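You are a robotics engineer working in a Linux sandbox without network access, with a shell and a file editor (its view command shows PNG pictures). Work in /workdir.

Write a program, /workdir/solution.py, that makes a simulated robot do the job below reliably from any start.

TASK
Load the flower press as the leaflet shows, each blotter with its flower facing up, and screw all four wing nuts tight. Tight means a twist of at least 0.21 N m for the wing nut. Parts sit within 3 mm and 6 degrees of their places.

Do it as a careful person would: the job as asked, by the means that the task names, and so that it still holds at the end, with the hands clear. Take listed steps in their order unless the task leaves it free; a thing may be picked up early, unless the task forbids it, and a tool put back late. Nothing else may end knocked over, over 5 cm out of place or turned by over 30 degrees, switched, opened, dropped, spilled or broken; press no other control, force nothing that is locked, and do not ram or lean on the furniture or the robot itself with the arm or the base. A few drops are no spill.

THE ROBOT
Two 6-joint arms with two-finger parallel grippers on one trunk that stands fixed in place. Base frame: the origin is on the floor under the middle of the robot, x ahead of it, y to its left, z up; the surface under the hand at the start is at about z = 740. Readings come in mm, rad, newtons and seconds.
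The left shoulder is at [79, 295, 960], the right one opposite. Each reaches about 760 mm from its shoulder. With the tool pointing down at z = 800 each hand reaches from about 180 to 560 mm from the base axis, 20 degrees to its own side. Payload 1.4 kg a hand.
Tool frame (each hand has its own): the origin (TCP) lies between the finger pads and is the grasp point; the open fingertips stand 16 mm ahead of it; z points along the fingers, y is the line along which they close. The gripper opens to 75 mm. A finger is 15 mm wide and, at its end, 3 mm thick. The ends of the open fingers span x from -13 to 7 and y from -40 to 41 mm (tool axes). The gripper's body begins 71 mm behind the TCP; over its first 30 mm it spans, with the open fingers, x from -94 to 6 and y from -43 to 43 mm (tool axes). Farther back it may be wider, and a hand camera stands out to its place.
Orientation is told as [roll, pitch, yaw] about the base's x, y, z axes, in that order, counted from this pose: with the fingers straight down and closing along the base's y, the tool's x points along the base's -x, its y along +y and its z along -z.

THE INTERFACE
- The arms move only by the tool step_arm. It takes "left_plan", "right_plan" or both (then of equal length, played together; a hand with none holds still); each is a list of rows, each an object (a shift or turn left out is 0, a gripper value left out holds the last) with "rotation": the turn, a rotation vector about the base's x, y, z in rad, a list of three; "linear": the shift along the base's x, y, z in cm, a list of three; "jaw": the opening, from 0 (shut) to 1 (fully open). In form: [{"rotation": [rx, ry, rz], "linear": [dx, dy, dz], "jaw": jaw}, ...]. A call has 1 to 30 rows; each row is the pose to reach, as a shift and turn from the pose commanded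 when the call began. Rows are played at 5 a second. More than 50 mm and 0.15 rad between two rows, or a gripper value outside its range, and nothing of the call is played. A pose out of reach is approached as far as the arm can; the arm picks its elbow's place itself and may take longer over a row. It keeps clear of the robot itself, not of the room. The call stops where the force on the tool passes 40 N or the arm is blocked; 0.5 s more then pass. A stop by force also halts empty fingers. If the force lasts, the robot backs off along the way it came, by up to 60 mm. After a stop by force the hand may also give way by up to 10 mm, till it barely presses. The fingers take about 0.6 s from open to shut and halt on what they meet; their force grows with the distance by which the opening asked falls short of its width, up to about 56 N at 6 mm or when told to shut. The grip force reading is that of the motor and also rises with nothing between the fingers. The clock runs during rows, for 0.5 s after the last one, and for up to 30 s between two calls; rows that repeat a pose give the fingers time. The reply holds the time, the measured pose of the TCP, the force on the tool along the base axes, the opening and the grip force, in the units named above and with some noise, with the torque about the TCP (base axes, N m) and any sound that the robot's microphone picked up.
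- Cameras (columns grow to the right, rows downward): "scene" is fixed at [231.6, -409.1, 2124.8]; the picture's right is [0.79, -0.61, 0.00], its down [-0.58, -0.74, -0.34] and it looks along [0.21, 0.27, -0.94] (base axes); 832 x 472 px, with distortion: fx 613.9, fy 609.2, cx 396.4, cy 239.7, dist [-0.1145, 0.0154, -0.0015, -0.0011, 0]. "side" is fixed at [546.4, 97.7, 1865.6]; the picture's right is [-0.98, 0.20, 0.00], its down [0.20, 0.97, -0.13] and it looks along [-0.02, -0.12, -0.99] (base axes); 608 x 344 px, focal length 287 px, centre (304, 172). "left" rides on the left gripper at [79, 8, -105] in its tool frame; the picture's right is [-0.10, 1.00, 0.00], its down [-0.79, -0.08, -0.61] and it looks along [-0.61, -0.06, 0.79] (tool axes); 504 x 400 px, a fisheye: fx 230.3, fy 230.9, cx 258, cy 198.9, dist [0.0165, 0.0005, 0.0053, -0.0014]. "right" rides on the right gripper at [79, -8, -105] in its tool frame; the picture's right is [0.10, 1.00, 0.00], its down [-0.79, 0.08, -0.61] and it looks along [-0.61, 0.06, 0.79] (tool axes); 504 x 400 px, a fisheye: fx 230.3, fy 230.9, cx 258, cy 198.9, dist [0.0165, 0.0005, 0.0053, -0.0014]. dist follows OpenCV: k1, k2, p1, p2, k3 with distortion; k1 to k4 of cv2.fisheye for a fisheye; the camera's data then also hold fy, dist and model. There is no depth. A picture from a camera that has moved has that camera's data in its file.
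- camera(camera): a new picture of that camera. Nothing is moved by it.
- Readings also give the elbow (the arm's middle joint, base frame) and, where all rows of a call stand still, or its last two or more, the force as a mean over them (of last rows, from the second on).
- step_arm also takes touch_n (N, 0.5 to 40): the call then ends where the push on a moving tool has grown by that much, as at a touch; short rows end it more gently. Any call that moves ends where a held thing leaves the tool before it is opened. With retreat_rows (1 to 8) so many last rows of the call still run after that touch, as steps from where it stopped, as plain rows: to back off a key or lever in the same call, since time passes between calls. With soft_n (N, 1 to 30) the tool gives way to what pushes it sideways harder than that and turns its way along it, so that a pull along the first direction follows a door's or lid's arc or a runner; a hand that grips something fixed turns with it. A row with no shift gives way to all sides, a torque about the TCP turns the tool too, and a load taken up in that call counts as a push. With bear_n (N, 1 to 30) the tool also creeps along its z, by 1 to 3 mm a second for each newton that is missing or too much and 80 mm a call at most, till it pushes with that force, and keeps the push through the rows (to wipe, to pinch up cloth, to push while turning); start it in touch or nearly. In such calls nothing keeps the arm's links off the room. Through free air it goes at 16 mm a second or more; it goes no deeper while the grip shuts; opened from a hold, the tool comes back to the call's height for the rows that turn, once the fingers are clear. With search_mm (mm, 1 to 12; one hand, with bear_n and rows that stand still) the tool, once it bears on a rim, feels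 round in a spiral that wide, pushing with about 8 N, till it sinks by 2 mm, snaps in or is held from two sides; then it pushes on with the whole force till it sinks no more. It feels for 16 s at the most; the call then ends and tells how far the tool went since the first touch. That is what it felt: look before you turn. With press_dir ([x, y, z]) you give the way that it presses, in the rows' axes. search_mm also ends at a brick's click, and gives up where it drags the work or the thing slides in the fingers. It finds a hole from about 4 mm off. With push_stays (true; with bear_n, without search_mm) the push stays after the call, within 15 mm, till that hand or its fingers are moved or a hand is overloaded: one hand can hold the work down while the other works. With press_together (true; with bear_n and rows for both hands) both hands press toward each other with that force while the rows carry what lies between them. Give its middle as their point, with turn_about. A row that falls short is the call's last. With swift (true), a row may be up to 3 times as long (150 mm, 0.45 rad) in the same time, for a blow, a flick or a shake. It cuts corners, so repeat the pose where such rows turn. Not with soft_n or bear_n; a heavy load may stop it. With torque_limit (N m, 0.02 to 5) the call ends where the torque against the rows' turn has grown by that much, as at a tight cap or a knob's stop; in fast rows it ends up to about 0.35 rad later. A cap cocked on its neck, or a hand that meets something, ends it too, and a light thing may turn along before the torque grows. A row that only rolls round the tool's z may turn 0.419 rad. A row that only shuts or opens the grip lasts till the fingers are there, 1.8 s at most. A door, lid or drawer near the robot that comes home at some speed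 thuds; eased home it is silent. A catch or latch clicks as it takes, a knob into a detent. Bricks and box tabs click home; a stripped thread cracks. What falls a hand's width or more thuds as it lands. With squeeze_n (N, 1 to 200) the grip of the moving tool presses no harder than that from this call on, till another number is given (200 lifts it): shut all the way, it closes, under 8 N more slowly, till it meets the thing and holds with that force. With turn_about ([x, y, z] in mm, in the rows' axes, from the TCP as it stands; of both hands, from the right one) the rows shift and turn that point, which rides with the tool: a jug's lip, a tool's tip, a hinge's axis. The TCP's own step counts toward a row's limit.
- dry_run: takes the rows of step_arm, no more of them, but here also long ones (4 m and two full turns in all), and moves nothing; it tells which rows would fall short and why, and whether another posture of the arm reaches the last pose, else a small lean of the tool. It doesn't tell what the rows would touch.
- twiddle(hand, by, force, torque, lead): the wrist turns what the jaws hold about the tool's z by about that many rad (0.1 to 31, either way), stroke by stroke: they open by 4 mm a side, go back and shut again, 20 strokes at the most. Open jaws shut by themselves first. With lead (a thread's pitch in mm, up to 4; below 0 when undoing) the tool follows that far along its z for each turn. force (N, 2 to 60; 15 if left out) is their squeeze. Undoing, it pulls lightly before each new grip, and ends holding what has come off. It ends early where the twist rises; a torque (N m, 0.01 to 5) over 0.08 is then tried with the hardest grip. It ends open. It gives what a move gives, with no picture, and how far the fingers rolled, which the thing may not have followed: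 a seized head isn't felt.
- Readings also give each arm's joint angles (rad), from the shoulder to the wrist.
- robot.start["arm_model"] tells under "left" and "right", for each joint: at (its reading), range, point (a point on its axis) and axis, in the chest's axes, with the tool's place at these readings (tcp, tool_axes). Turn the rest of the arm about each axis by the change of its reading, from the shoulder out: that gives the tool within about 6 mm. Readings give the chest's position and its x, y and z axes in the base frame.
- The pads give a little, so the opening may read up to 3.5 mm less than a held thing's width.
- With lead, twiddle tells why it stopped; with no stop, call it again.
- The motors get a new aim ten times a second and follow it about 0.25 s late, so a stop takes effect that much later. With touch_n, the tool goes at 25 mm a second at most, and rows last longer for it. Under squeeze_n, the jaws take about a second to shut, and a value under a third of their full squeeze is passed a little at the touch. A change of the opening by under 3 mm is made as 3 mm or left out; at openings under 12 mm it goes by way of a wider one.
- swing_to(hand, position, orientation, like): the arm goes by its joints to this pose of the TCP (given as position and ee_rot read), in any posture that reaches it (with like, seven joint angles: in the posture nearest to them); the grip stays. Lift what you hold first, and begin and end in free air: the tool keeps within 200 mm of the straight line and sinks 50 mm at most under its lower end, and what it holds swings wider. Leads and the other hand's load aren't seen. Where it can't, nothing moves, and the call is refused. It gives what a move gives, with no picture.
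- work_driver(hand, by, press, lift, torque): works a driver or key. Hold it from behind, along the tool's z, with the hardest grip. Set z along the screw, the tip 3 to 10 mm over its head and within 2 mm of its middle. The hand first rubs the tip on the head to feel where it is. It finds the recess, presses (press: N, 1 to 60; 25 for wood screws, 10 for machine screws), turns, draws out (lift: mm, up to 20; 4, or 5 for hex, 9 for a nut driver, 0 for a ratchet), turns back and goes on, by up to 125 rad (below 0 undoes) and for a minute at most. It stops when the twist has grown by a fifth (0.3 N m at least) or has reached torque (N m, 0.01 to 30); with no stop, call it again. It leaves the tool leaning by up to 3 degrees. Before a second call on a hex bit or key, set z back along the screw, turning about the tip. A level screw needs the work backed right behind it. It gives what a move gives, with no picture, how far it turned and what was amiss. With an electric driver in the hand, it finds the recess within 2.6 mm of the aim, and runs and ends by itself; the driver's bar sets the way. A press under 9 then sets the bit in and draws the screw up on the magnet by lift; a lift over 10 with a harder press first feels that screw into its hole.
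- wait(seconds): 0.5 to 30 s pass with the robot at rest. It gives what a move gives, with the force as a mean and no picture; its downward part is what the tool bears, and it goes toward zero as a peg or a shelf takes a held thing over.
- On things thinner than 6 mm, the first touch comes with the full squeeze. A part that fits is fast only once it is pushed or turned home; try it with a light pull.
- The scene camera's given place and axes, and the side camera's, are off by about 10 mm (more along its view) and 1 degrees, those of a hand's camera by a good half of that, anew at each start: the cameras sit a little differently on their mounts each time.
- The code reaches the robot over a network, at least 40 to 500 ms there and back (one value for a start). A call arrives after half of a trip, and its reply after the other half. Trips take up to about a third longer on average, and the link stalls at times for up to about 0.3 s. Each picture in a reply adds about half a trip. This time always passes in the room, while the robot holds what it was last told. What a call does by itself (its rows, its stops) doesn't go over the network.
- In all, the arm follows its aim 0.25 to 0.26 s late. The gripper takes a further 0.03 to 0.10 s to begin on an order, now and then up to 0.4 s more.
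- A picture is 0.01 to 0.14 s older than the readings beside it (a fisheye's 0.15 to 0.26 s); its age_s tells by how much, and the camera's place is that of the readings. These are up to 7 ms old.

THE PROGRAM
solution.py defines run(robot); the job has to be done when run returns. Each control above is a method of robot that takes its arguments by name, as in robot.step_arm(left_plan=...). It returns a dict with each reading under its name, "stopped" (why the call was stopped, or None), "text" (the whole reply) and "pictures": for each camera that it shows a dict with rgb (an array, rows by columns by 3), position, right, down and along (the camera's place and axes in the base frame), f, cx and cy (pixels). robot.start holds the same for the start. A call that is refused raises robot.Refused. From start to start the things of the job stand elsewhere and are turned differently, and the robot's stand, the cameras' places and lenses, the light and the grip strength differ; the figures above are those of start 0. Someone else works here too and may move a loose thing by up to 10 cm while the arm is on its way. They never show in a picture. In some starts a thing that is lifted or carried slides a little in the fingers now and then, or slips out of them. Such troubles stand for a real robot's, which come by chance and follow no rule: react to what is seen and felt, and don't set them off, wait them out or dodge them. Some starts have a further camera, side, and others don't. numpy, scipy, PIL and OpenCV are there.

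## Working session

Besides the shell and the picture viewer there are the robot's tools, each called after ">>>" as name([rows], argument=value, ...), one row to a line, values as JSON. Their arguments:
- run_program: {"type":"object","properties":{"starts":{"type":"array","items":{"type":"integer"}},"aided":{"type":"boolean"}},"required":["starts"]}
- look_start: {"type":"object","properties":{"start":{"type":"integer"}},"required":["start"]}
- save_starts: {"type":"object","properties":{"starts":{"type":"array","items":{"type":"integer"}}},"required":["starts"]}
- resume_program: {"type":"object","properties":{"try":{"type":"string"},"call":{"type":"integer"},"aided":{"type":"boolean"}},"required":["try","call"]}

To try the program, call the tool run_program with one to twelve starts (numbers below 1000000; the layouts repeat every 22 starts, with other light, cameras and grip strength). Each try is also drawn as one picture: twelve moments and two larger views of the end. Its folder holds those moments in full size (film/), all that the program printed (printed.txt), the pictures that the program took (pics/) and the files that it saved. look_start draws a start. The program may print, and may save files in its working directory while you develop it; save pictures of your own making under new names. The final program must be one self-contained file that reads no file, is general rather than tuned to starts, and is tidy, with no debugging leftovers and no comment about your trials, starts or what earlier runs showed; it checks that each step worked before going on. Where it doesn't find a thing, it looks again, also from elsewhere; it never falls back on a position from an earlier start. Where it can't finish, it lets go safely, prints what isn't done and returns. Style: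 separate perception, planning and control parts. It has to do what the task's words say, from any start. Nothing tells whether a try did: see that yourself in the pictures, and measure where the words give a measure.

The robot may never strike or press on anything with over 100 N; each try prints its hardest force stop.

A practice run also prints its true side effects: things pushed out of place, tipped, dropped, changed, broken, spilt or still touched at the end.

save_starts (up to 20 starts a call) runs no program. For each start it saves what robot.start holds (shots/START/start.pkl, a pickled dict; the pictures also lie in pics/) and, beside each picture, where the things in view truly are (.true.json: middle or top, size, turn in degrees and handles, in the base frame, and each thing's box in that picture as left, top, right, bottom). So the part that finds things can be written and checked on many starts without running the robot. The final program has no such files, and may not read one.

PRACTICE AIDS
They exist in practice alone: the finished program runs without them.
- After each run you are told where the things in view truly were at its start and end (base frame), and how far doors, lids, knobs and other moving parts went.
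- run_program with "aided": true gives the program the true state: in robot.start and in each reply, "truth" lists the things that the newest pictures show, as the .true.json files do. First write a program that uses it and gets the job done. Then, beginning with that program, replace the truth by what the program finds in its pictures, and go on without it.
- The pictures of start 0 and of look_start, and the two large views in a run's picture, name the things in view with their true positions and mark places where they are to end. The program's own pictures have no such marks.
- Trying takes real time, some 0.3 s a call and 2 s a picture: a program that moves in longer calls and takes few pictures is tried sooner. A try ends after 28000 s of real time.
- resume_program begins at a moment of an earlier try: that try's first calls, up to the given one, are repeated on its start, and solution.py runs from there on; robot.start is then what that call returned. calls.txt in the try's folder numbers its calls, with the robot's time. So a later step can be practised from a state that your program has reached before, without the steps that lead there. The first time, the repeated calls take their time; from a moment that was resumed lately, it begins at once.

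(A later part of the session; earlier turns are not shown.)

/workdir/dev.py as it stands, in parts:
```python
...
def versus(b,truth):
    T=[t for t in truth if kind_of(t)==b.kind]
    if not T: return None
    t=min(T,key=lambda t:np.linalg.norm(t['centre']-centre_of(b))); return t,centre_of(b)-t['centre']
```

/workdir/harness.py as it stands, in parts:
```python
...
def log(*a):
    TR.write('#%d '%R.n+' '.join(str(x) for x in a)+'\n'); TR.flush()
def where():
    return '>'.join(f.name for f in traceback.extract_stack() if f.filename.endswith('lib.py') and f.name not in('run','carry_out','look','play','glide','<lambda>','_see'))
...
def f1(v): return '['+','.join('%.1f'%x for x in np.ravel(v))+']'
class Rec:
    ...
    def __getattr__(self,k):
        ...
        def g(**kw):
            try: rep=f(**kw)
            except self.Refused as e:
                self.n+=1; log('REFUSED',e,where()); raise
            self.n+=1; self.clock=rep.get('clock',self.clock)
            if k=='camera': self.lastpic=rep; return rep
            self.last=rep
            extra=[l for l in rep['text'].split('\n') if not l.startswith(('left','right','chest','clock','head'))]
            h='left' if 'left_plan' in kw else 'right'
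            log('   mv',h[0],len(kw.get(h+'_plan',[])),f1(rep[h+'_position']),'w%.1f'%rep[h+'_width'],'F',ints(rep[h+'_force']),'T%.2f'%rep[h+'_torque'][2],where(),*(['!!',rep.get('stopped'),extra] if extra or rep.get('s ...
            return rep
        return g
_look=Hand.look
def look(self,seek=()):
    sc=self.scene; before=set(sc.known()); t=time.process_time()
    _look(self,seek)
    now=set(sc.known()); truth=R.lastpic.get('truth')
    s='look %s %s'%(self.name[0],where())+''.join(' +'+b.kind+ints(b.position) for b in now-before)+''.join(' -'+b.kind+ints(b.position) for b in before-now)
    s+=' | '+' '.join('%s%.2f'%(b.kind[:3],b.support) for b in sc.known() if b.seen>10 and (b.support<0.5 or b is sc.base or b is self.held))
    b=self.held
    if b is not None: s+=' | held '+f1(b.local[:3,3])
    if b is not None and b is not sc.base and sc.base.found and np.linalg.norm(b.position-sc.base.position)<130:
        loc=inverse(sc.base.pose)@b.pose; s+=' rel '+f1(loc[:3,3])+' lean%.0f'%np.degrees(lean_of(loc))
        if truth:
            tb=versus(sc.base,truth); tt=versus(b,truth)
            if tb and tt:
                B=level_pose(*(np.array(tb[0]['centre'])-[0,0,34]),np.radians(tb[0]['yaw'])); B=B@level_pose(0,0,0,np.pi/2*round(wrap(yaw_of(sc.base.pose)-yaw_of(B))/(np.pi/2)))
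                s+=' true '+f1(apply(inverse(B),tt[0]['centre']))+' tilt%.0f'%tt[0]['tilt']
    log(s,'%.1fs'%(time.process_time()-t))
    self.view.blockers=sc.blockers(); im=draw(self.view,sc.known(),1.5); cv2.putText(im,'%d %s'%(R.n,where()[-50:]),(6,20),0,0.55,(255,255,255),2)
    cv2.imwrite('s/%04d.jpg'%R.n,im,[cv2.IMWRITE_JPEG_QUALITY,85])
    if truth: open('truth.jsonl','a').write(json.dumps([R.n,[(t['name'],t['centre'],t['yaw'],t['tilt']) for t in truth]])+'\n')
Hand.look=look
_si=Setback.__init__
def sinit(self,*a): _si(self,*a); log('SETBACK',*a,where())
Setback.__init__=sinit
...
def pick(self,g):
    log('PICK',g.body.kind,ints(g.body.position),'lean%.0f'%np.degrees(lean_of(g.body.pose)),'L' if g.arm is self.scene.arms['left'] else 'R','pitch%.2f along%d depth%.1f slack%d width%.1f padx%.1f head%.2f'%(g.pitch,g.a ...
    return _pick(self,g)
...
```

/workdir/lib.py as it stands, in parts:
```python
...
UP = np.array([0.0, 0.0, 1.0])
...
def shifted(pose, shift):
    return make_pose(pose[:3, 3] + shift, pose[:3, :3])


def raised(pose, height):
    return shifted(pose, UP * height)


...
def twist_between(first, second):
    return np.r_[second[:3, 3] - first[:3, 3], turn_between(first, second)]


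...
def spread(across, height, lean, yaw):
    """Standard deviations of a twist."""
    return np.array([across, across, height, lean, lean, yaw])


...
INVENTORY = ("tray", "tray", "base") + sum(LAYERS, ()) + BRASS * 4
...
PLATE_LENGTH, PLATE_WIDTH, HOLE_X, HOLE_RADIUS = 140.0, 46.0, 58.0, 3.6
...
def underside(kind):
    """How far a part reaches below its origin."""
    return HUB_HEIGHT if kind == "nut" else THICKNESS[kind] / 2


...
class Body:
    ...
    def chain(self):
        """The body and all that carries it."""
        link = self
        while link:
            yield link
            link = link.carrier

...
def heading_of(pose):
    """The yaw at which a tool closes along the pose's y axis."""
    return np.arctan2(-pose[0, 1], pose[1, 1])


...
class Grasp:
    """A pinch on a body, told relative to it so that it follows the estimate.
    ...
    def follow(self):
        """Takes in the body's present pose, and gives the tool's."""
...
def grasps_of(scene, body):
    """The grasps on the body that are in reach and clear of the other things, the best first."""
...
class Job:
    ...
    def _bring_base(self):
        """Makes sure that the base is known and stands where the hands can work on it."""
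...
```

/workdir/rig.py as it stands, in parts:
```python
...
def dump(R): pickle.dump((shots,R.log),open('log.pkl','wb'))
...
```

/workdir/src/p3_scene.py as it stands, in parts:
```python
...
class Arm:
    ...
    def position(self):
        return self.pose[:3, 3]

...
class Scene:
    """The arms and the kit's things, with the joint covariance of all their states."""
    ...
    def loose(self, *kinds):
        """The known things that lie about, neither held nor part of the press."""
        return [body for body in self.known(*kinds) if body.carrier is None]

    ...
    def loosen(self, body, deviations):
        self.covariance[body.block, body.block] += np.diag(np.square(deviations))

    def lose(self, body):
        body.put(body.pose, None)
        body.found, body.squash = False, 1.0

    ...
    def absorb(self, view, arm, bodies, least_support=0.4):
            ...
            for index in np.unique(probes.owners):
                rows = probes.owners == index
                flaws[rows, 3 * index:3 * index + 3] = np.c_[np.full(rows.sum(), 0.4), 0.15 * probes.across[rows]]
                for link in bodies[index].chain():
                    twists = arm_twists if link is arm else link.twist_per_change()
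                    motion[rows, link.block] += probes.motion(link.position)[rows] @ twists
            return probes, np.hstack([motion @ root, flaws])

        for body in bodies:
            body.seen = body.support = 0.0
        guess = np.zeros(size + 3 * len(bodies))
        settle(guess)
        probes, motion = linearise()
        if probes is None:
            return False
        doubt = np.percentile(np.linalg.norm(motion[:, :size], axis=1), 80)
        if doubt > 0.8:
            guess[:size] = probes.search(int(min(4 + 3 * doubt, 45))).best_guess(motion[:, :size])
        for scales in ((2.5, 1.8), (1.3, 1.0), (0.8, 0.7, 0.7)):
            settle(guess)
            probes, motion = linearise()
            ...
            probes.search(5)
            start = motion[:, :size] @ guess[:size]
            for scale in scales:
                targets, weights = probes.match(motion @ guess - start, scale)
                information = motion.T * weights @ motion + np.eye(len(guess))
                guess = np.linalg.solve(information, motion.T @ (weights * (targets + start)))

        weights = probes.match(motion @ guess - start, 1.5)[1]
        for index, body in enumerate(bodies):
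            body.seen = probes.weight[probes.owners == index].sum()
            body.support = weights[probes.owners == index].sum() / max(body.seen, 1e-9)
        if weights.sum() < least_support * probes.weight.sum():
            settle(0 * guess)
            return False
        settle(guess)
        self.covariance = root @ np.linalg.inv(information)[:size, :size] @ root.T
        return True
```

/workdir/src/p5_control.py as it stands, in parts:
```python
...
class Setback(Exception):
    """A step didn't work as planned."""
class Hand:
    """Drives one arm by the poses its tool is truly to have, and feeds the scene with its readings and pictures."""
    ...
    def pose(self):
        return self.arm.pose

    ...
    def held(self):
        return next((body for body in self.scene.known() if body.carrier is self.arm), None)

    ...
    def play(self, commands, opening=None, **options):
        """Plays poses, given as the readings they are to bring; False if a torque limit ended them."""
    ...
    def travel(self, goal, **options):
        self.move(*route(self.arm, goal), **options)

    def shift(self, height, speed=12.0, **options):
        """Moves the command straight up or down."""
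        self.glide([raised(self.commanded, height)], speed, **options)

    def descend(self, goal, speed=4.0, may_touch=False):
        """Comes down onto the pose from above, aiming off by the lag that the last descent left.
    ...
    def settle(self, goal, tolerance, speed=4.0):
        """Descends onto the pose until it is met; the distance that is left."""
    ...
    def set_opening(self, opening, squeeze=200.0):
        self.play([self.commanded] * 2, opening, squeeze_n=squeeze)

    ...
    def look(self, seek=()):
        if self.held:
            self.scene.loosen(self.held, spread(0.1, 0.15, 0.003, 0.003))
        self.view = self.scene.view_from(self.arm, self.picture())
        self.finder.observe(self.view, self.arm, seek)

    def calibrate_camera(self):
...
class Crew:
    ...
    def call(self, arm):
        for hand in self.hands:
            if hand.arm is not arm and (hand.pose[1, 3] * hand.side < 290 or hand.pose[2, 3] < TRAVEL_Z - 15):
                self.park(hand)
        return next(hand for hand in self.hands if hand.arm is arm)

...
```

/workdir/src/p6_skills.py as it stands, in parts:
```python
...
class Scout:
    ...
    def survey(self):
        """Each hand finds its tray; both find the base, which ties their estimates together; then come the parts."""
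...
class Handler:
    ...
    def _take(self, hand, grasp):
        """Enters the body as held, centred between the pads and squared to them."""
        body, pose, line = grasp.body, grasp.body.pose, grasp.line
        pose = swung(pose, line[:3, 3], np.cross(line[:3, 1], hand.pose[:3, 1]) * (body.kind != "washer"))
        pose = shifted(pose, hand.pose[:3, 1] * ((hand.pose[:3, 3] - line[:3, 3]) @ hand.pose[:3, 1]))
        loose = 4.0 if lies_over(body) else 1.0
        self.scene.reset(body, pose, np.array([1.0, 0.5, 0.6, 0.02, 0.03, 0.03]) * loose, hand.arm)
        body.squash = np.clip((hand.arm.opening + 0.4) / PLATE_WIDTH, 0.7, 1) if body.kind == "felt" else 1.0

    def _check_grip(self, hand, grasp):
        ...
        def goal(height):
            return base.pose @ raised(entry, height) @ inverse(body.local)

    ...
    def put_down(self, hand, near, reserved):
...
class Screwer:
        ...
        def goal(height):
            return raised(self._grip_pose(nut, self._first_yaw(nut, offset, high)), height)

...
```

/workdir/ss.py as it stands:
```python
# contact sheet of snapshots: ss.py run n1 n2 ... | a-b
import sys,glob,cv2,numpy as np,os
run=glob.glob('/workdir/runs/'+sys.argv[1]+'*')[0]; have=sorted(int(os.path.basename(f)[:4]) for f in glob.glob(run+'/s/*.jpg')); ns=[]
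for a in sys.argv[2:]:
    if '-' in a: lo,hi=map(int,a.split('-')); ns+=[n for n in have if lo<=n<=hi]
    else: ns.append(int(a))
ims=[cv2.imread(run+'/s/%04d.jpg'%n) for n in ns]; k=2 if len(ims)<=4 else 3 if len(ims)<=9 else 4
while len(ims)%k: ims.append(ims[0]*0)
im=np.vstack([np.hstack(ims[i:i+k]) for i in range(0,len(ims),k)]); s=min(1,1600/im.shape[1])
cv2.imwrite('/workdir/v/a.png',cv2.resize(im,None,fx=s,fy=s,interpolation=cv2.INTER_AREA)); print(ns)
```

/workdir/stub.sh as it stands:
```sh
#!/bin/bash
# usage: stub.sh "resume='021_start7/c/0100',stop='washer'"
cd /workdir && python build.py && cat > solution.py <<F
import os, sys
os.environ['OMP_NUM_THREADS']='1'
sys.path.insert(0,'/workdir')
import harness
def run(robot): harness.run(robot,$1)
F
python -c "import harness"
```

View /workdir/v/a.png

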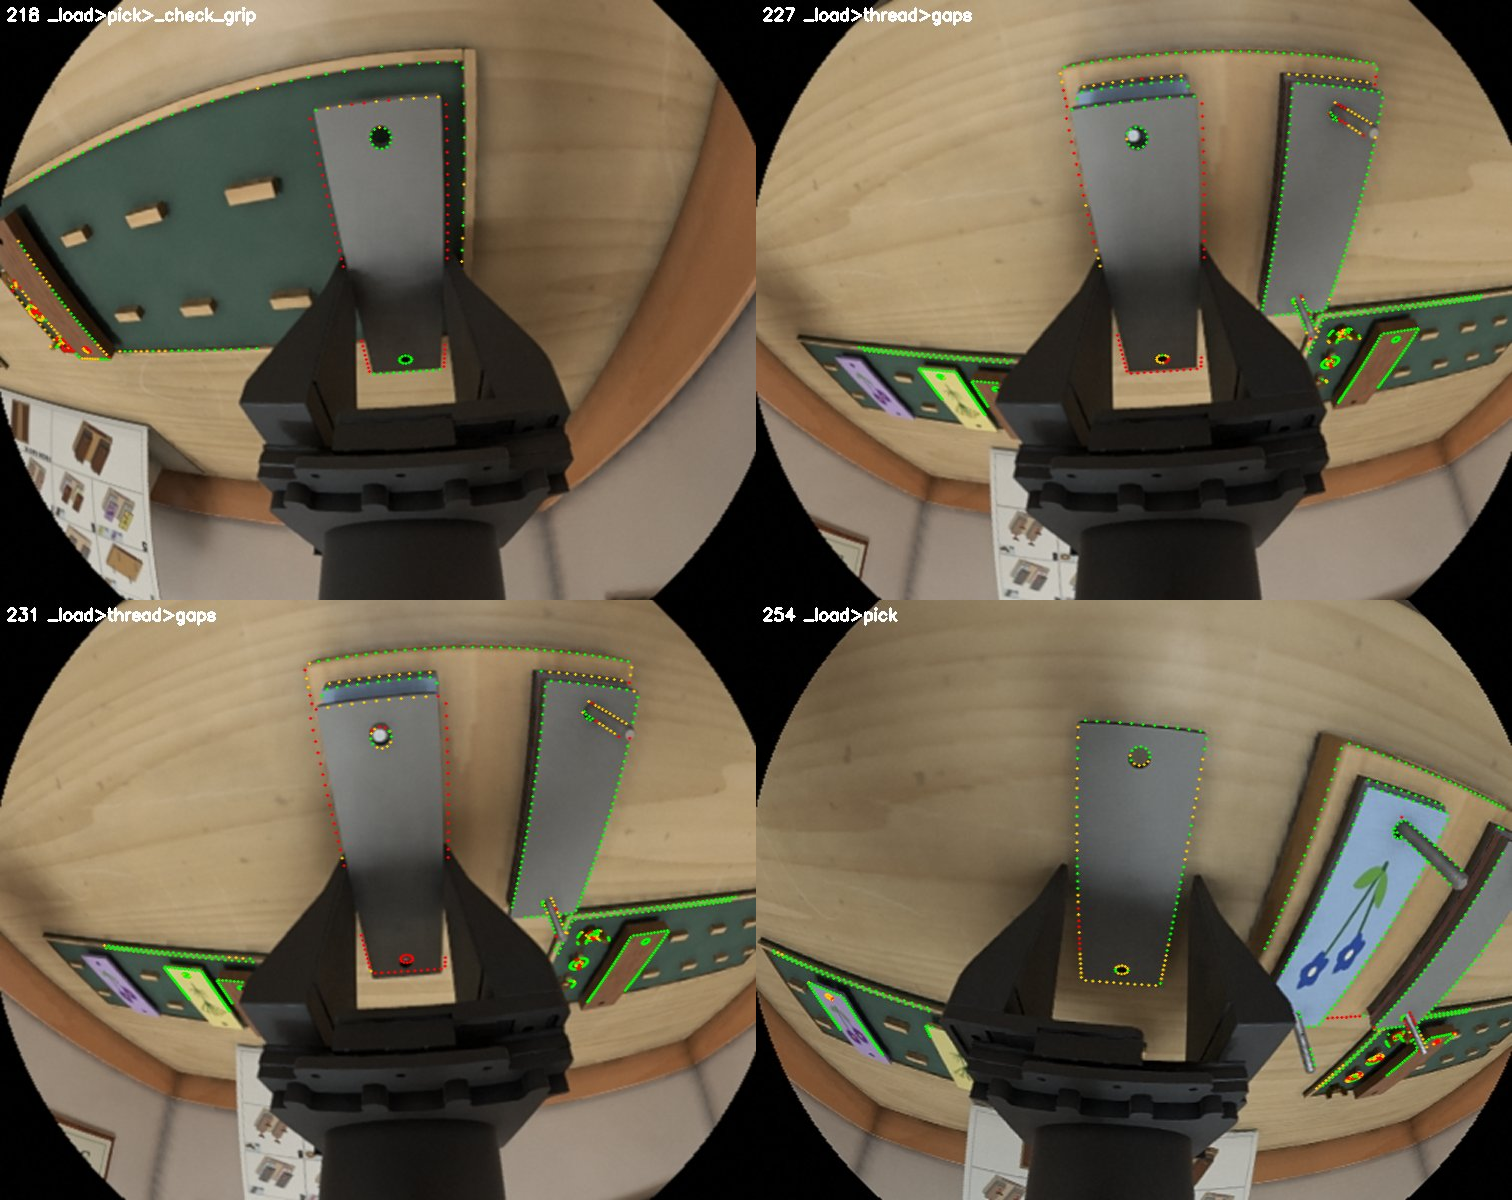

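```bash
cd /workdir && awk '/^#24[5-9] |^#25[0-9] |^#260/' runs/021_start8/trace.txt | cut -c1-150; python ss.py 021_start8 57 209
```

```text
#245    mv r 16 [340.8,-130.6,814.1] w57.4 F [-3,-2,2] T0.04 _load>pick>travel>move
#246 look r _load>pick>check | bas0.70 was0.34 nut0.38 was0.00 0.8s
#247    mv r 5 [340.8,-129.2,774.1] w57.4 F [-1,-1,-0] T0.02 _load>pick>descend
#248 look r _load>pick>check | bas0.72 fel0.44 was0.27 was0.39 nut0.50 0.7s
#249    mv r 3 [340.2,-128.4,766.8] w57.4 F [-1,-1,0] T-0.01 _load>pick>settle>descend
#250    mv r 5 [342.2,-126.9,756.0] w57.4 F [0,0,3] T0.03 _load>pick>settle>descend
#251    mv r 6 [341.0,-127.1,755.8] w57.4 F [-0,-0,5] T-0.05 _load>pick>settle>descend
#252    mv r 6 [341.2,-127.7,755.9] w57.4 F [-0,-1,5] T-0.06 _load>pick>settle>descend
#253    mv r 6 [340.9,-127.1,755.7] w57.4 F [1,0,7] T-0.03 _load>pick>settle>descend
#254 look r _load>pick | bas0.71 fel0.43 was0.25 was0.28 1.7s
#255    mv r 6 [341.1,-127.5,755.7] w57.4 F [-1,-0,5] T-0.04 _load>pick>settle>descend
#256    mv r 6 [341.1,-127.6,755.7] w57.4 F [-1,-1,5] T-0.01 _load>pick>settle>descend
#257    mv r 6 [341.2,-128.0,755.8] w57.4 F [-0,1,6] T-0.03 _load>pick>settle>descend
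#258    mv r 6 [341.1,-128.0,755.9] w57.4 F [1,-0,6] T0.00 _load>pick>settle>descend
#259    mv r 2 [340.8,-128.2,755.8] w42.3 F [-0,1,6] T-0.02 _load>pick>set_opening
#260    mv r 5 [338.4,-129.8,773.9] w24.9 F [-2,0,1] T-0.03 _load>pick>shift !! stopped in row 5 (right hand): the held thing left the tool; the comma
#260 SETBACK the right hand stopped: stopped in row 5 (right hand): the held thing left the tool; the commanded pose is now the measured one _load>pic
[57, 209]
```

View /workdir/v/a.png

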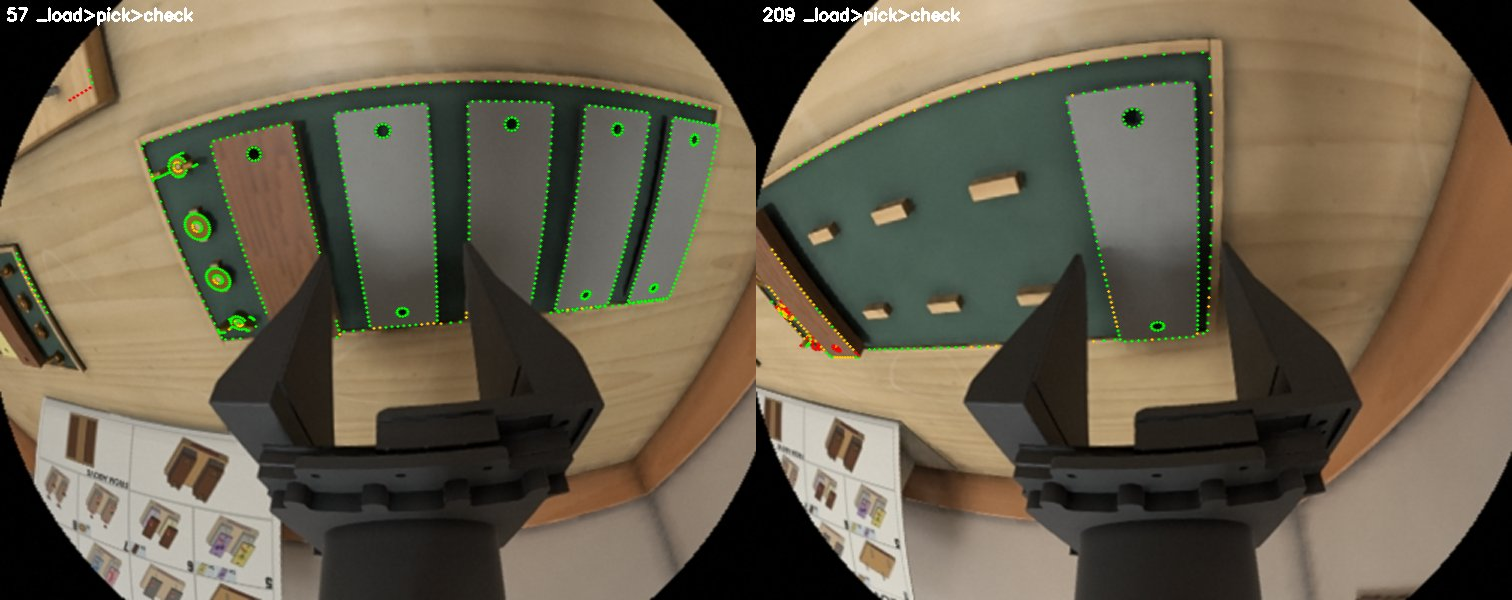

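```bash
cd /workdir && df -h . | tail -1 && du -sh runs && python - <<'E'
import re
def sub(f,a,b,n=1):
    s=open(f).read(); assert s.count(a)>=1,(f,a); open(f,'w').write(s.replace(a,b) if n==0 else s.replace(a,b,n))
# squash follows the opening
sub('src/p5_control.py',"""        if self.held:
            self.scene.loosen(self.held, spread(0.1, 0.15, 0.003, 0.003))
""","""        if self.held:
            self.scene.loosen(self.held, spread(0.1, 0.15, 0.003, 0.003))
        if self.held and self.held.kind == "felt":
            self.held.squash = np.clip((self.arm.opening + 0.4) / PLATE_WIDTH, 0.7, 1)
""")
sub('src/p6_skills.py',"""        body.squash = np.clip((hand.arm.opening + 0.4) / PLATE_WIDTH, 0.7, 1) if body.kind == "felt" else 1.0
""","")
# the base is judged together with what is stacked on it
sub('src/p3_scene.py',"""        for index, body in enumerate(bodies):
            body.seen = probes.weight[probes.owners == index].sum()
            body.support = weights[probes.owners == index].sum() / max(body.seen, 1e-9)
""","""        for body in bodies:
            own = np.array([body in other.chain() for other in bodies])[probes.owners]
            body.seen = probes.weight[own].sum()
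            body.support = weights[own].sum() / max(body.seen, 1e-9)
""")
sub('harness.py',"""    _look(self,seek)
""","""    pickle.dump(light(sc),open('c/l%04d.pkl'%(R.n+1),'wb')); p0=self.pose; del ABS[:]
    _look(self,seek)
    inn=twist_between(p0,self.pose)
""")
sub('harness.py',"""    log(s,'%.1fs'%(time.process_time()-t))""","""    log(s,'inn%.1f/%.1f'%(np.linalg.norm(inn[:3]),57.3*np.linalg.norm(inn[3:])),''.join(ABS),'%.1fs'%(time.process_time()-t))""")
sub('harness.py',"_look=Hand.look\n","""ABS=[]
_abs=Scene.absorb
def absorb(self,view,arm,bodies,*a):
    r=_abs(self,view,arm,bodies,*a); c=bodies[0].kind[0] if bodies and ABS else 'a'; ABS.append(c.upper() if r else c); return r
Scene.absorb=absorb
def light(sc):
    ix={m:i for i,m in enumerate(sc.members)}
    return sc.covariance[np.triu_indices(len(sc.covariance))],[{k:(ix.get(v) if k=='carrier' else v) for k,v in vars(m).items() if k not in('boxes','edges','parts','points') or isinstance(m,Arm)} for m in sc.members]
_look=Hand.look
""")
sub('harness.py',"""'T%.2f'%rep[h+'_torque'][2],where()""","""'T%.2f'%rep[h+'_torque'][2],where()""")
sub('harness.py',"_si=Setback.__init__\n","""_desc=Hand.descend
def desc(self,goal,*a,**k):
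    l0=self.lag.copy(); z0=self.pose[2,3]; _desc(self,goal,*a,**k); log('   desc',self.name[0],'from %.0f'%(z0-goal[2,3]),'miss',f1(twist_between(goal,self.pose)*[1,1,1,57.3,57.3,57.3]),'used',f1(l0[:3]),'lag',f1(twist_between(self.reading,self.commanded)[:3]))
Hand.descend=desc
_si=Setback.__init__
""")
E
cat > x1.py <<'E'
from dev import *
def script(job,R,log):
    sc=job.scene; job.scout.survey(); job._bring_base()
    def tr(b):
        r=versus(b,R.lastpic['truth']); return r and (r[0]['centre'],r[0]['tilt'])
    for kind,variants in (('felt',((0,6),(4,10),(-1,6),(-1,10))),('washer',((1,10),(4,10),(4,25),(-0.3,10),(10,25))),('pink',((4,10),(-0.7,10)))):
        b=min(sc.loose(kind),key=lambda b:abs(b.position[1])); g=grasps_of(sc,b)[0]; job.handler.pick(g); h=job.crew.call(g.arm)
        for press,sq in variants:
            if h.held: job.handler.put_down(h,np.array([330.,200.*h.side]),[])
            h.look(INVENTORY)
            if not b.found: print(kind,'lost'); break
            g=Grasp(h.arm,b,-heading_of(b.pose) if kind=='washer' else 0. if abs(heading_of(b.pose))<1.5 else np.pi,0.,0.,0.,13.,underside(kind))
            h.travel(raised(g.pose,30),opening=g.opening); h.look(); h.descend(raised(g.follow(),15),8.); h.look(); h.settle(raised(g.follow(),6),1.0)
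            h.descend(raised(g.pose,-3),may_touch=True); tip=h.pose[2,3]-16; zr=h.reading[2,3]; h.look()
            if press>0: h.shift(3-(740-tip)*0-2*press,3.)
            elif press==0: h.shift(5,3.)
            else:
                h.settle(shifted(g.pose,UP*(tip-740-press)),0.4)
            F=R.last[h.name+'_force'][2]; dz=h.reading[2,3]-zr
            h.set_opening(0,sq); w0=h.arm.opening; h.play([h.commanded]*5); w1=h.arm.opening; job.handler._take(h,g); h.look(); t1=tr(b)
            try: h.shift(30,3.); ok=''
            except Setback as e: ok='LEFT'
            h.look(); print(kind,'press',press,'sq',sq,'tip%.1f dz%.1f F%.0f'%(tip,dz,F),'w %.1f %.1f %.1f'%(w0,w1,h.arm.opening),ok,t1,tr(b),R.n)
            if h.arm.opening<g.width*0.6:
                p=b.pose; h.set_opening(g.opening); sc.lose(b); h.shift(25)
        if h.held: job.handler.put_down(h,np.array([330.,200.*h.side]),[])
    job.to_do.clear()
E
./stub.sh "script=__import__('x1').script"
```

```text
/dev/vda        252G  3.4G   78G   5% /
1.6G	runs
```

>>> run_program(starts=[6,8], aided=true)

```text
start 6: the program ran to its end; ended at 99 s after 44 calls; force stops 0; side effects: none; picture: runs/022_start6/film.png
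truly, at the start (base frame, mm): press base middle [551.0, -10.0, 774.0], turned -95.0 degrees; felt pad middle [545.0, 445.0, 756.0], turned -88.0 degrees; pink flower blotter middle [538.0, -331.0, 755.0], turned -90.0 degrees; felt pad middle [547.0, 379.0, 756.0], turned -88.0 degrees; yellow flower blotter middle [538.0, -265.0, 755.0], turned -90.0 degrees; press board middle [553.0, 181.0, 759.0], turned -88.0 degrees; felt pad middle [549.0, 313.0, 756.0], turned -88.0 degrees; blue flower blotter middle [538.0, -463.0, 755.0], turned -90.0 degrees; felt pad middle [551.0, 247.0, 756.0], turned -88.0 degrees; purple flower blotter middle [538.0, -397.0, 755.0], turned -90.0 degrees; press board middle [538.0, -199.0, 759.0], turned -90.0 degrees; brass washer middle [534.0, 125.0, 754.0], turned -88.0 degrees; brass washer middle [574.0, 126.0, 754.0], turned -88.0 degrees; brass washer middle [518.0, -144.0, 754.0], turned -90.0 degrees; brass washer middle [558.0, -144.0, 754.0], turned -90.0 degrees; wing nut middle [494.0, 124.0, 753.0], turned -88.0 degrees
truly, at the end (base frame, mm): press base middle [551.0, -10.0, 774.0], turned -95.0 degrees; felt pad middle [545.0, 445.0, 756.0], turned -88.0 degrees; pink flower blotter middle [538.0, -331.0, 755.0], turned -90.0 degrees; felt pad middle [547.0, 379.0, 756.0], turned -88.0 degrees; yellow flower blotter middle [538.0, -265.0, 755.0], turned -90.0 degrees; press board middle [553.0, 181.0, 759.0], turned -88.0 degrees; felt pad middle [549.0, 313.0, 756.0], turned -88.0 degrees; blue flower blotter middle [538.0, -463.0, 755.0], turned -90.0 degrees; felt pad middle [551.0, 247.0, 756.0], turned -88.0 degrees; purple flower blotter middle [538.0, -397.0, 755.0], turned -90.0 degrees; press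 board middle [538.0, -199.0, 759.0], turned -90.0 degrees; brass washer middle [534.0, 125.0, 754.0], turned -88.0 degrees; brass washer middle [574.0, 126.0, 754.0], turned -88.0 degrees; brass washer middle [518.0, -144.0, 754.0], turned -90.0 degrees; brass washer middle [558.0, -144.0, 754.0], turned -90.0 degrees; wing nut middle [494.0, 124.0, 753.0], turned -88.0 degrees
Traceback (most recent call last):
  File "/workdir/harness.py", line 102, in run
    if cfg.get('script'): cfg['script'](JOB,R,log)
                          ~~~~~~~~~~~~~^^^^^^^^^^^
  File "/workdir/x1.py", line 3, in script
    sc=job.scene; job.scout.survey(); job._bring_base()
                  ~~~~~~~~~~~~~~~~^^
  File "/workdir/lib.py", line 1676, in survey
    raise Setback("the base isn't to be seen by both hands")
lib.Setback: the base isn't to be seen by both hands

calls 44 clock 98 real 94

start 8: the program ran to its end; ended at 115 s after 60 calls; force stops 0; side effects: none; picture: runs/022_start8/film.png
truly, at the start (base frame, mm): press base middle [528.0, 2.0, 774.0], turned -90.0 degrees; felt pad middle [538.0, 443.0, 756.0], turned -90.0 degrees; pink flower blotter middle [547.0, -332.0, 755.0], turned -98.0 degrees; felt pad middle [538.0, 377.0, 756.0], turned -90.0 degrees; yellow flower blotter middle [556.0, -267.0, 755.0], turned -98.0 degrees; press board middle [538.0, 179.0, 759.0], turned -90.0 degrees; felt pad middle [538.0, 311.0, 756.0], turned -90.0 degrees; blue flower blotter middle [529.0, -463.0, 755.0], turned -98.0 degrees; felt pad middle [538.0, 245.0, 756.0], turned -90.0 degrees; purple flower blotter middle [538.0, -397.0, 755.0], turned -98.0 degrees; press board middle [564.0, -201.0, 759.0], turned -98.0 degrees; brass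 washer middle [518.0, 124.0, 754.0], turned -90.0 degrees; brass washer middle [558.0, 124.0, 754.0], turned -90.0 degrees; brass washer middle [552.0, -144.0, 754.0], turned -98.0 degrees; brass washer middle [592.0, -149.0, 754.0], turned -98.0 degrees; wing nut middle [478.0, 124.0, 753.0], turned -90.0 degrees
truly, at the end (base frame, mm): press base middle [351.0, 8.0, 774.0], turned -91.0 degrees; felt pad middle [538.0, 443.0, 756.0], turned -90.0 degrees; pink flower blotter middle [547.0, -332.0, 755.0], turned -98.0 degrees; felt pad middle [538.0, 377.0, 756.0], turned -90.0 degrees; yellow flower blotter middle [556.0, -267.0, 755.0], turned -98.0 degrees; press board middle [538.0, 179.0, 759.0], turned -90.0 degrees; felt pad middle [538.0, 311.0, 756.0], turned -90.0 degrees; blue flower blotter middle [529.0, -463.0, 755.0], turned -98.0 degrees; felt pad middle [538.0, 245.0, 756.0], turned -90.0 degrees; purple flower blotter middle [538.0, -397.0, 755.0], turned -98.0 degrees; press board middle [564.0, -201.0, 759.0], turned -98.0 degrees; brass washer middle [518.0, 124.0, 754.0], turned -90.0 degrees; brass washer middle [558.0, 124.0, 754.0], turned -90.0 degrees; brass washer middle [552.0, -144.0, 754.0], turned -98.0 degrees; brass washer middle [592.0, -149.0, 754.0], turned -98.0 degrees; wing nut middle [478.0, 124.0, 753.0], turned -90.0 degrees
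Traceback (most recent call last):
  File "/workdir/harness.py", line 102, in run
    if cfg.get('script'): cfg['script'](JOB,R,log)
                          ~~~~~~~~~~~~~^^^^^^^^^^^
  File "/workdir/x1.py", line 7, in script
    b=min(sc.loose(kind),key=lambda b:abs(b.position[1])); g=grasps_of(sc,b)[0]; job.handler.pick(g); h=job.crew.call(g.arm)
                                                                                 ~~~~~~~~~~~~~~~~^^^
  File "/workdir/harness.py", line 72, in pick
    return _pick(self,g)
  File "/workdir/lib.py", line 1735, in pick
    check(INVENTORY)
    ~~~~~^^^^^^^^^^^
  File "/workdir/lib.py", line 1732, in check
    raise Setback(f"the {body.kind} lies otherwise than planned for")
lib.Setback: the felt lies otherwise than planned for

calls 60 clock 114 real 120
```

```bash
cd /workdir && for s in 6 8; do grep -v '   mv' runs/022_start$s/trace.txt | cut -c1-230; echo; done; python ss.py 022_start6 20-44
```

```text
#9 CAL left 0.63 [-1.2,-3.3,0.6,0.4,-0.1,-0.4]
#11 look l survey>look_at +felt[551,248,756] +felt[550,314,756] +board[553,182,759] +felt[547,445,756] +felt[548,380,756] +tray[551,289,740] |  inn4.1/1.3 aTFFFFB 1.8s
#20 CAL right 0.59 [0.3,0.7,-4.3,-0.3,-0.0,0.0]
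#22 look r survey>look_at +yellow[545,-272,755] +tray[542,-314,740] +blue[527,-469,755] +pink[539,-338,755] +board[552,-206,759] +purple[533,-403,755] |  inn4.5/1.4 aTPBYPB 2.4s
#24 look l survey>look_at |  inn1.3/1.0 A 0.8s
#27 look r survey>look_at |  inn5.2/5.1 A 0.8s
#30 look l survey>look_at |  inn0.2/0.2 A 0.7s
#33 look r survey>look_at |  inn0.9/0.1 A 0.7s
#36 look l survey>look_at |  inn0.8/0.1 A 0.7s
#39 look r survey>look_at +base[552,-14,740] | bas0.56 inn0.8/0.1 AB 0.8s
#42 look l survey>look_at | bas0.56 inn0.1/0.0 A 0.1s
#44 look l survey>look_at | bas0.56 inn1.1/0.1 A 0.1s
#44 SETBACK the base isn't to be seen by both hands survey
#44 CRASH Traceback (most recent call last):
  File "/workdir/harness.py", line 102, in run
    if cfg.get('script'): cfg['script'](JOB,R,log)
                          ~~~~~~~~~~~~~^^^^^^^^^^^
  File "/workdir/x1.py", line 3, in script
    sc=job.scene; job.scout.survey(); job._bring_base()
                  ~~~~~~~~~~~~~~~~^^
  File "/workdir/lib.py", line 1676, in survey
    raise Setback("the base isn't to be seen by both hands")
lib.Setback: the base isn't to be seen by both hands


#9 CAL left 0.63 [-2.3,-2.3,-6.3,0.3,-0.2,0.1]
#11 look l survey>look_at +board[527,178,759] +felt[523,376,756] +felt[524,310,756] +felt[521,442,756] +felt[526,244,756] +tray[525,286,740] |  inn14.9/4.4 aTFFFFB 2.1s
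#20 CAL right 0.67 [13.0,6.9,-10.1,0.4,-0.1,0.2]
#22 look r survey>look_at +pink[548,-337,755] +yellow[560,-272,755] +purple[535,-402,755] +board[573,-208,759] +blue[523,-466,755] +tray[552,-312,740] |  inn3.0/1.0 aTPBYPB 2.5s
#24 look l survey>look_at +base[513,-5,740] | bas0.65 inn6.2/0.5 AB 0.9s
#27 look r survey>look_at | bas0.65 inn4.1/2.8 A 0.1s
#30 look l survey>look_at +nut[586,123,753] +washer[505,122,754] +washer[545,122,754] | bas0.79 inn2.4/0.1 AWWN 0.9s
#32 look l survey>look_at | bas0.70 inn0.9/0.6 A 0.5s
#35 look r survey>look_at +washer[584,-153,754] +washer[544,-148,754] +nut[624,-159,753] | bas0.66 inn1.1/0.1 AWWN 0.9s
#37 look r survey>look_at +nut[504,-143,753] | bas0.79 inn1.3/0.2 AN 0.4s
#40 look l _bring_base>slide_base +nut[469,122,753] | bas0.67 nut0.45 inn5.2/0.5 AN 0.6s
#41    desc l from 34 miss [-1.5,-0.8,0.7,-0.0,0.2,0.2] used [0.0,0.0,0.0] lag [2.1,1.2,-0.9]
#42 look l _bring_base>slide_base | bas0.66 nut0.45 inn3.3/0.3 A 0.2s
#43    desc l from 33 miss [-1.1,0.3,-2.8,0.1,0.4,0.1] used [2.1,1.2,-0.9] lag [2.8,0.9,2.0]
#44    desc l from -3 miss [0.8,-0.1,2.3,-0.2,-0.1,-0.4] used [2.8,0.9,2.0] lag [1.6,1.1,-0.5]
#45    desc l from 2 miss [1.3,0.6,2.5,0.1,-0.5,-0.1] used [1.6,1.1,-0.5] lag [0.4,0.7,-3.0]
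#46    desc l from 3 miss [-0.7,0.9,-0.1,0.1,0.0,0.1] used [0.4,0.7,-3.0] lag [1.3,-0.0,-2.8]
#49 look l _bring_base>slide_base | bas0.57 pin0.28 yel0.17 boa0.21 nut0.44 nut0.49 | held [-53.2,-0.3,69.4] inn3.4/0.3 AN 0.5s
#51 look l _bring_base>slide_base | bas0.51 yel0.24 | held [-52.9,-0.3,69.5] inn1.6/0.3 A 0.2s
#53 look l _bring_base>slide_base | tra0.30 bas0.50 | held [-52.7,-0.3,69.7] inn0.5/0.1 A 0.2s
#58 look l _bring_base>slide_base | bas0.57 inn1.9/0.1 A 0.2s
#58 PICK felt [528,243,756] lean0 L pitch0.00 along0 depth5.5 slack13 width46.0 padx0.0 head0.00
#60 look l pick>check |  inn1.5/0.2 ATFFFFbBWNWN 3.6s
#60 SETBACK the felt lies otherwise than planned for pick>check
#60 CRASH Traceback (most recent call last):
  File "/workdir/harness.py", line 102, in run
    if cfg.get('script'): cfg['script'](JOB,R,log)
                          ~~~~~~~~~~~~~^^^^^^^^^^^
  File "/workdir/x1.py", line 7, in script
    b=min(sc.loose(kind),key=lambda b:abs(b.position[1])); g=grasps_of(sc,b)[0]; job.handler.pick(g); h=job.crew.call(g.arm)
                                                                                 ~~~~~~~~~~~~~~~~^^^
  File "/workdir/harness.py", line 72, in pick
    return _pick(self,g)
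  File "/workdir/lib.py", line 1735, in pick
    check(INVENTORY)
    ~~~~~^^^^^^^^^^^
  File "/workdir/lib.py", line 1732, in check
    raise Setback(f"the {body.kind} lies otherwise than planned for")
lib.Setback: the felt lies otherwise than planned for


[22, 24, 27, 30, 33, 36, 39, 42, 44]
```

View /workdir/v/a.png

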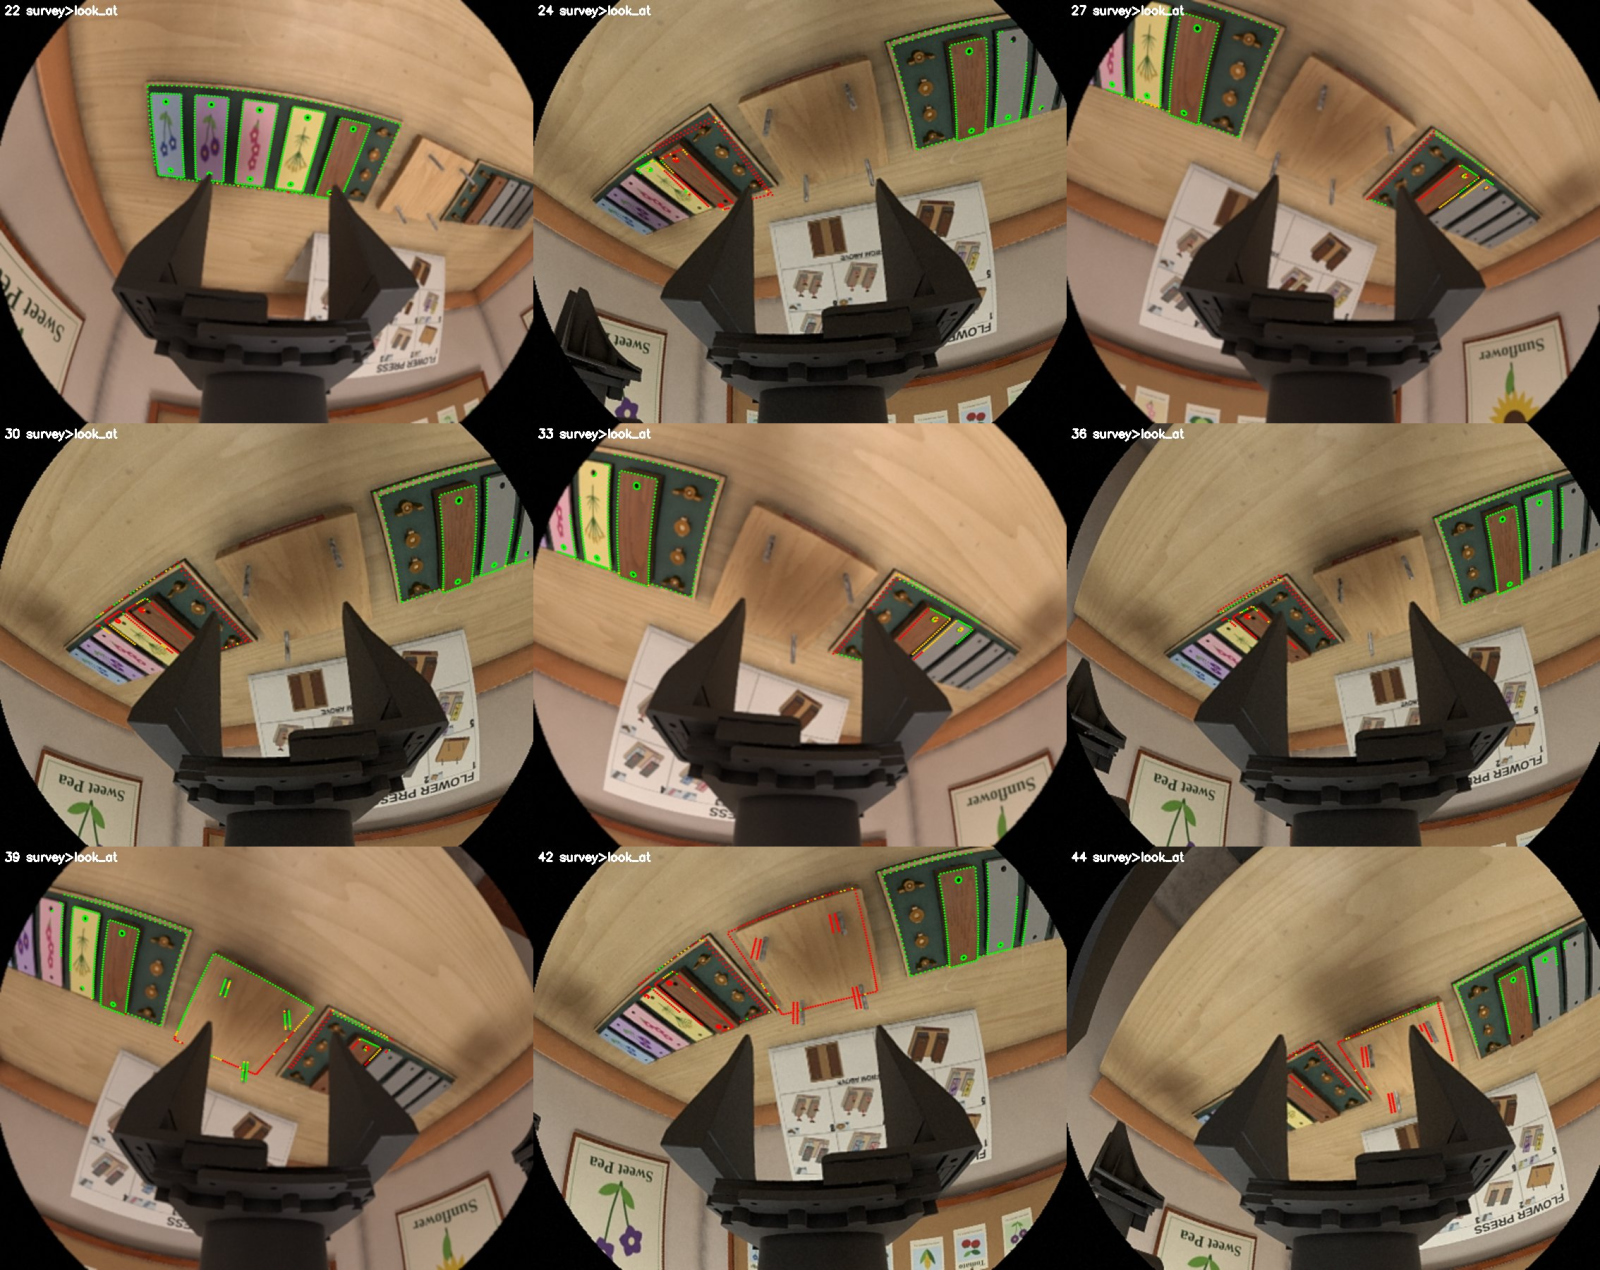

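```bash
cd /workdir && ls runs/022_start8/pics | head -8 && cat runs/022_start8/pics/$(ls runs/022_start8/pics | grep json | tail -1) | head -c 900; ls runs/022_start8 runs/022_start8/c; ls shots/8
```

```text
000_left.json
000_left.png
000_right.json
000_right.png
000_scene.json
000_scene.png
000_side.json
000_side.png
{"position": [450.8, 245.8, 921.7], "right": [0.0743, 0.9969, 0.0277], "down": [0.734, -0.0734, 0.6751], "along": [0.675, -0.0298, -0.7372], "f": 230.3, "cx": 258.0, "cy": 198.9, "fy": 230.9, "dist": [0.0165, 0.0005, 0.0053, -0.0014], "model": "fisheye", "age_s": 0.195}runs/022_start8:
c
calls.txt
film
film.png
pics
printed.txt
s
solution.py
trace.txt
truth.jsonl

runs/022_start8/c:
l0011.pkl
l0022.pkl
l0024.pkl
l0027.pkl
l0030.pkl
l0032.pkl
l0035.pkl
l0037.pkl
l0040.pkl
l0042.pkl
l0049.pkl
l0051.pkl
l0053.pkl
l0058.pkl
l0060.pkl
pics
start.pkl
```

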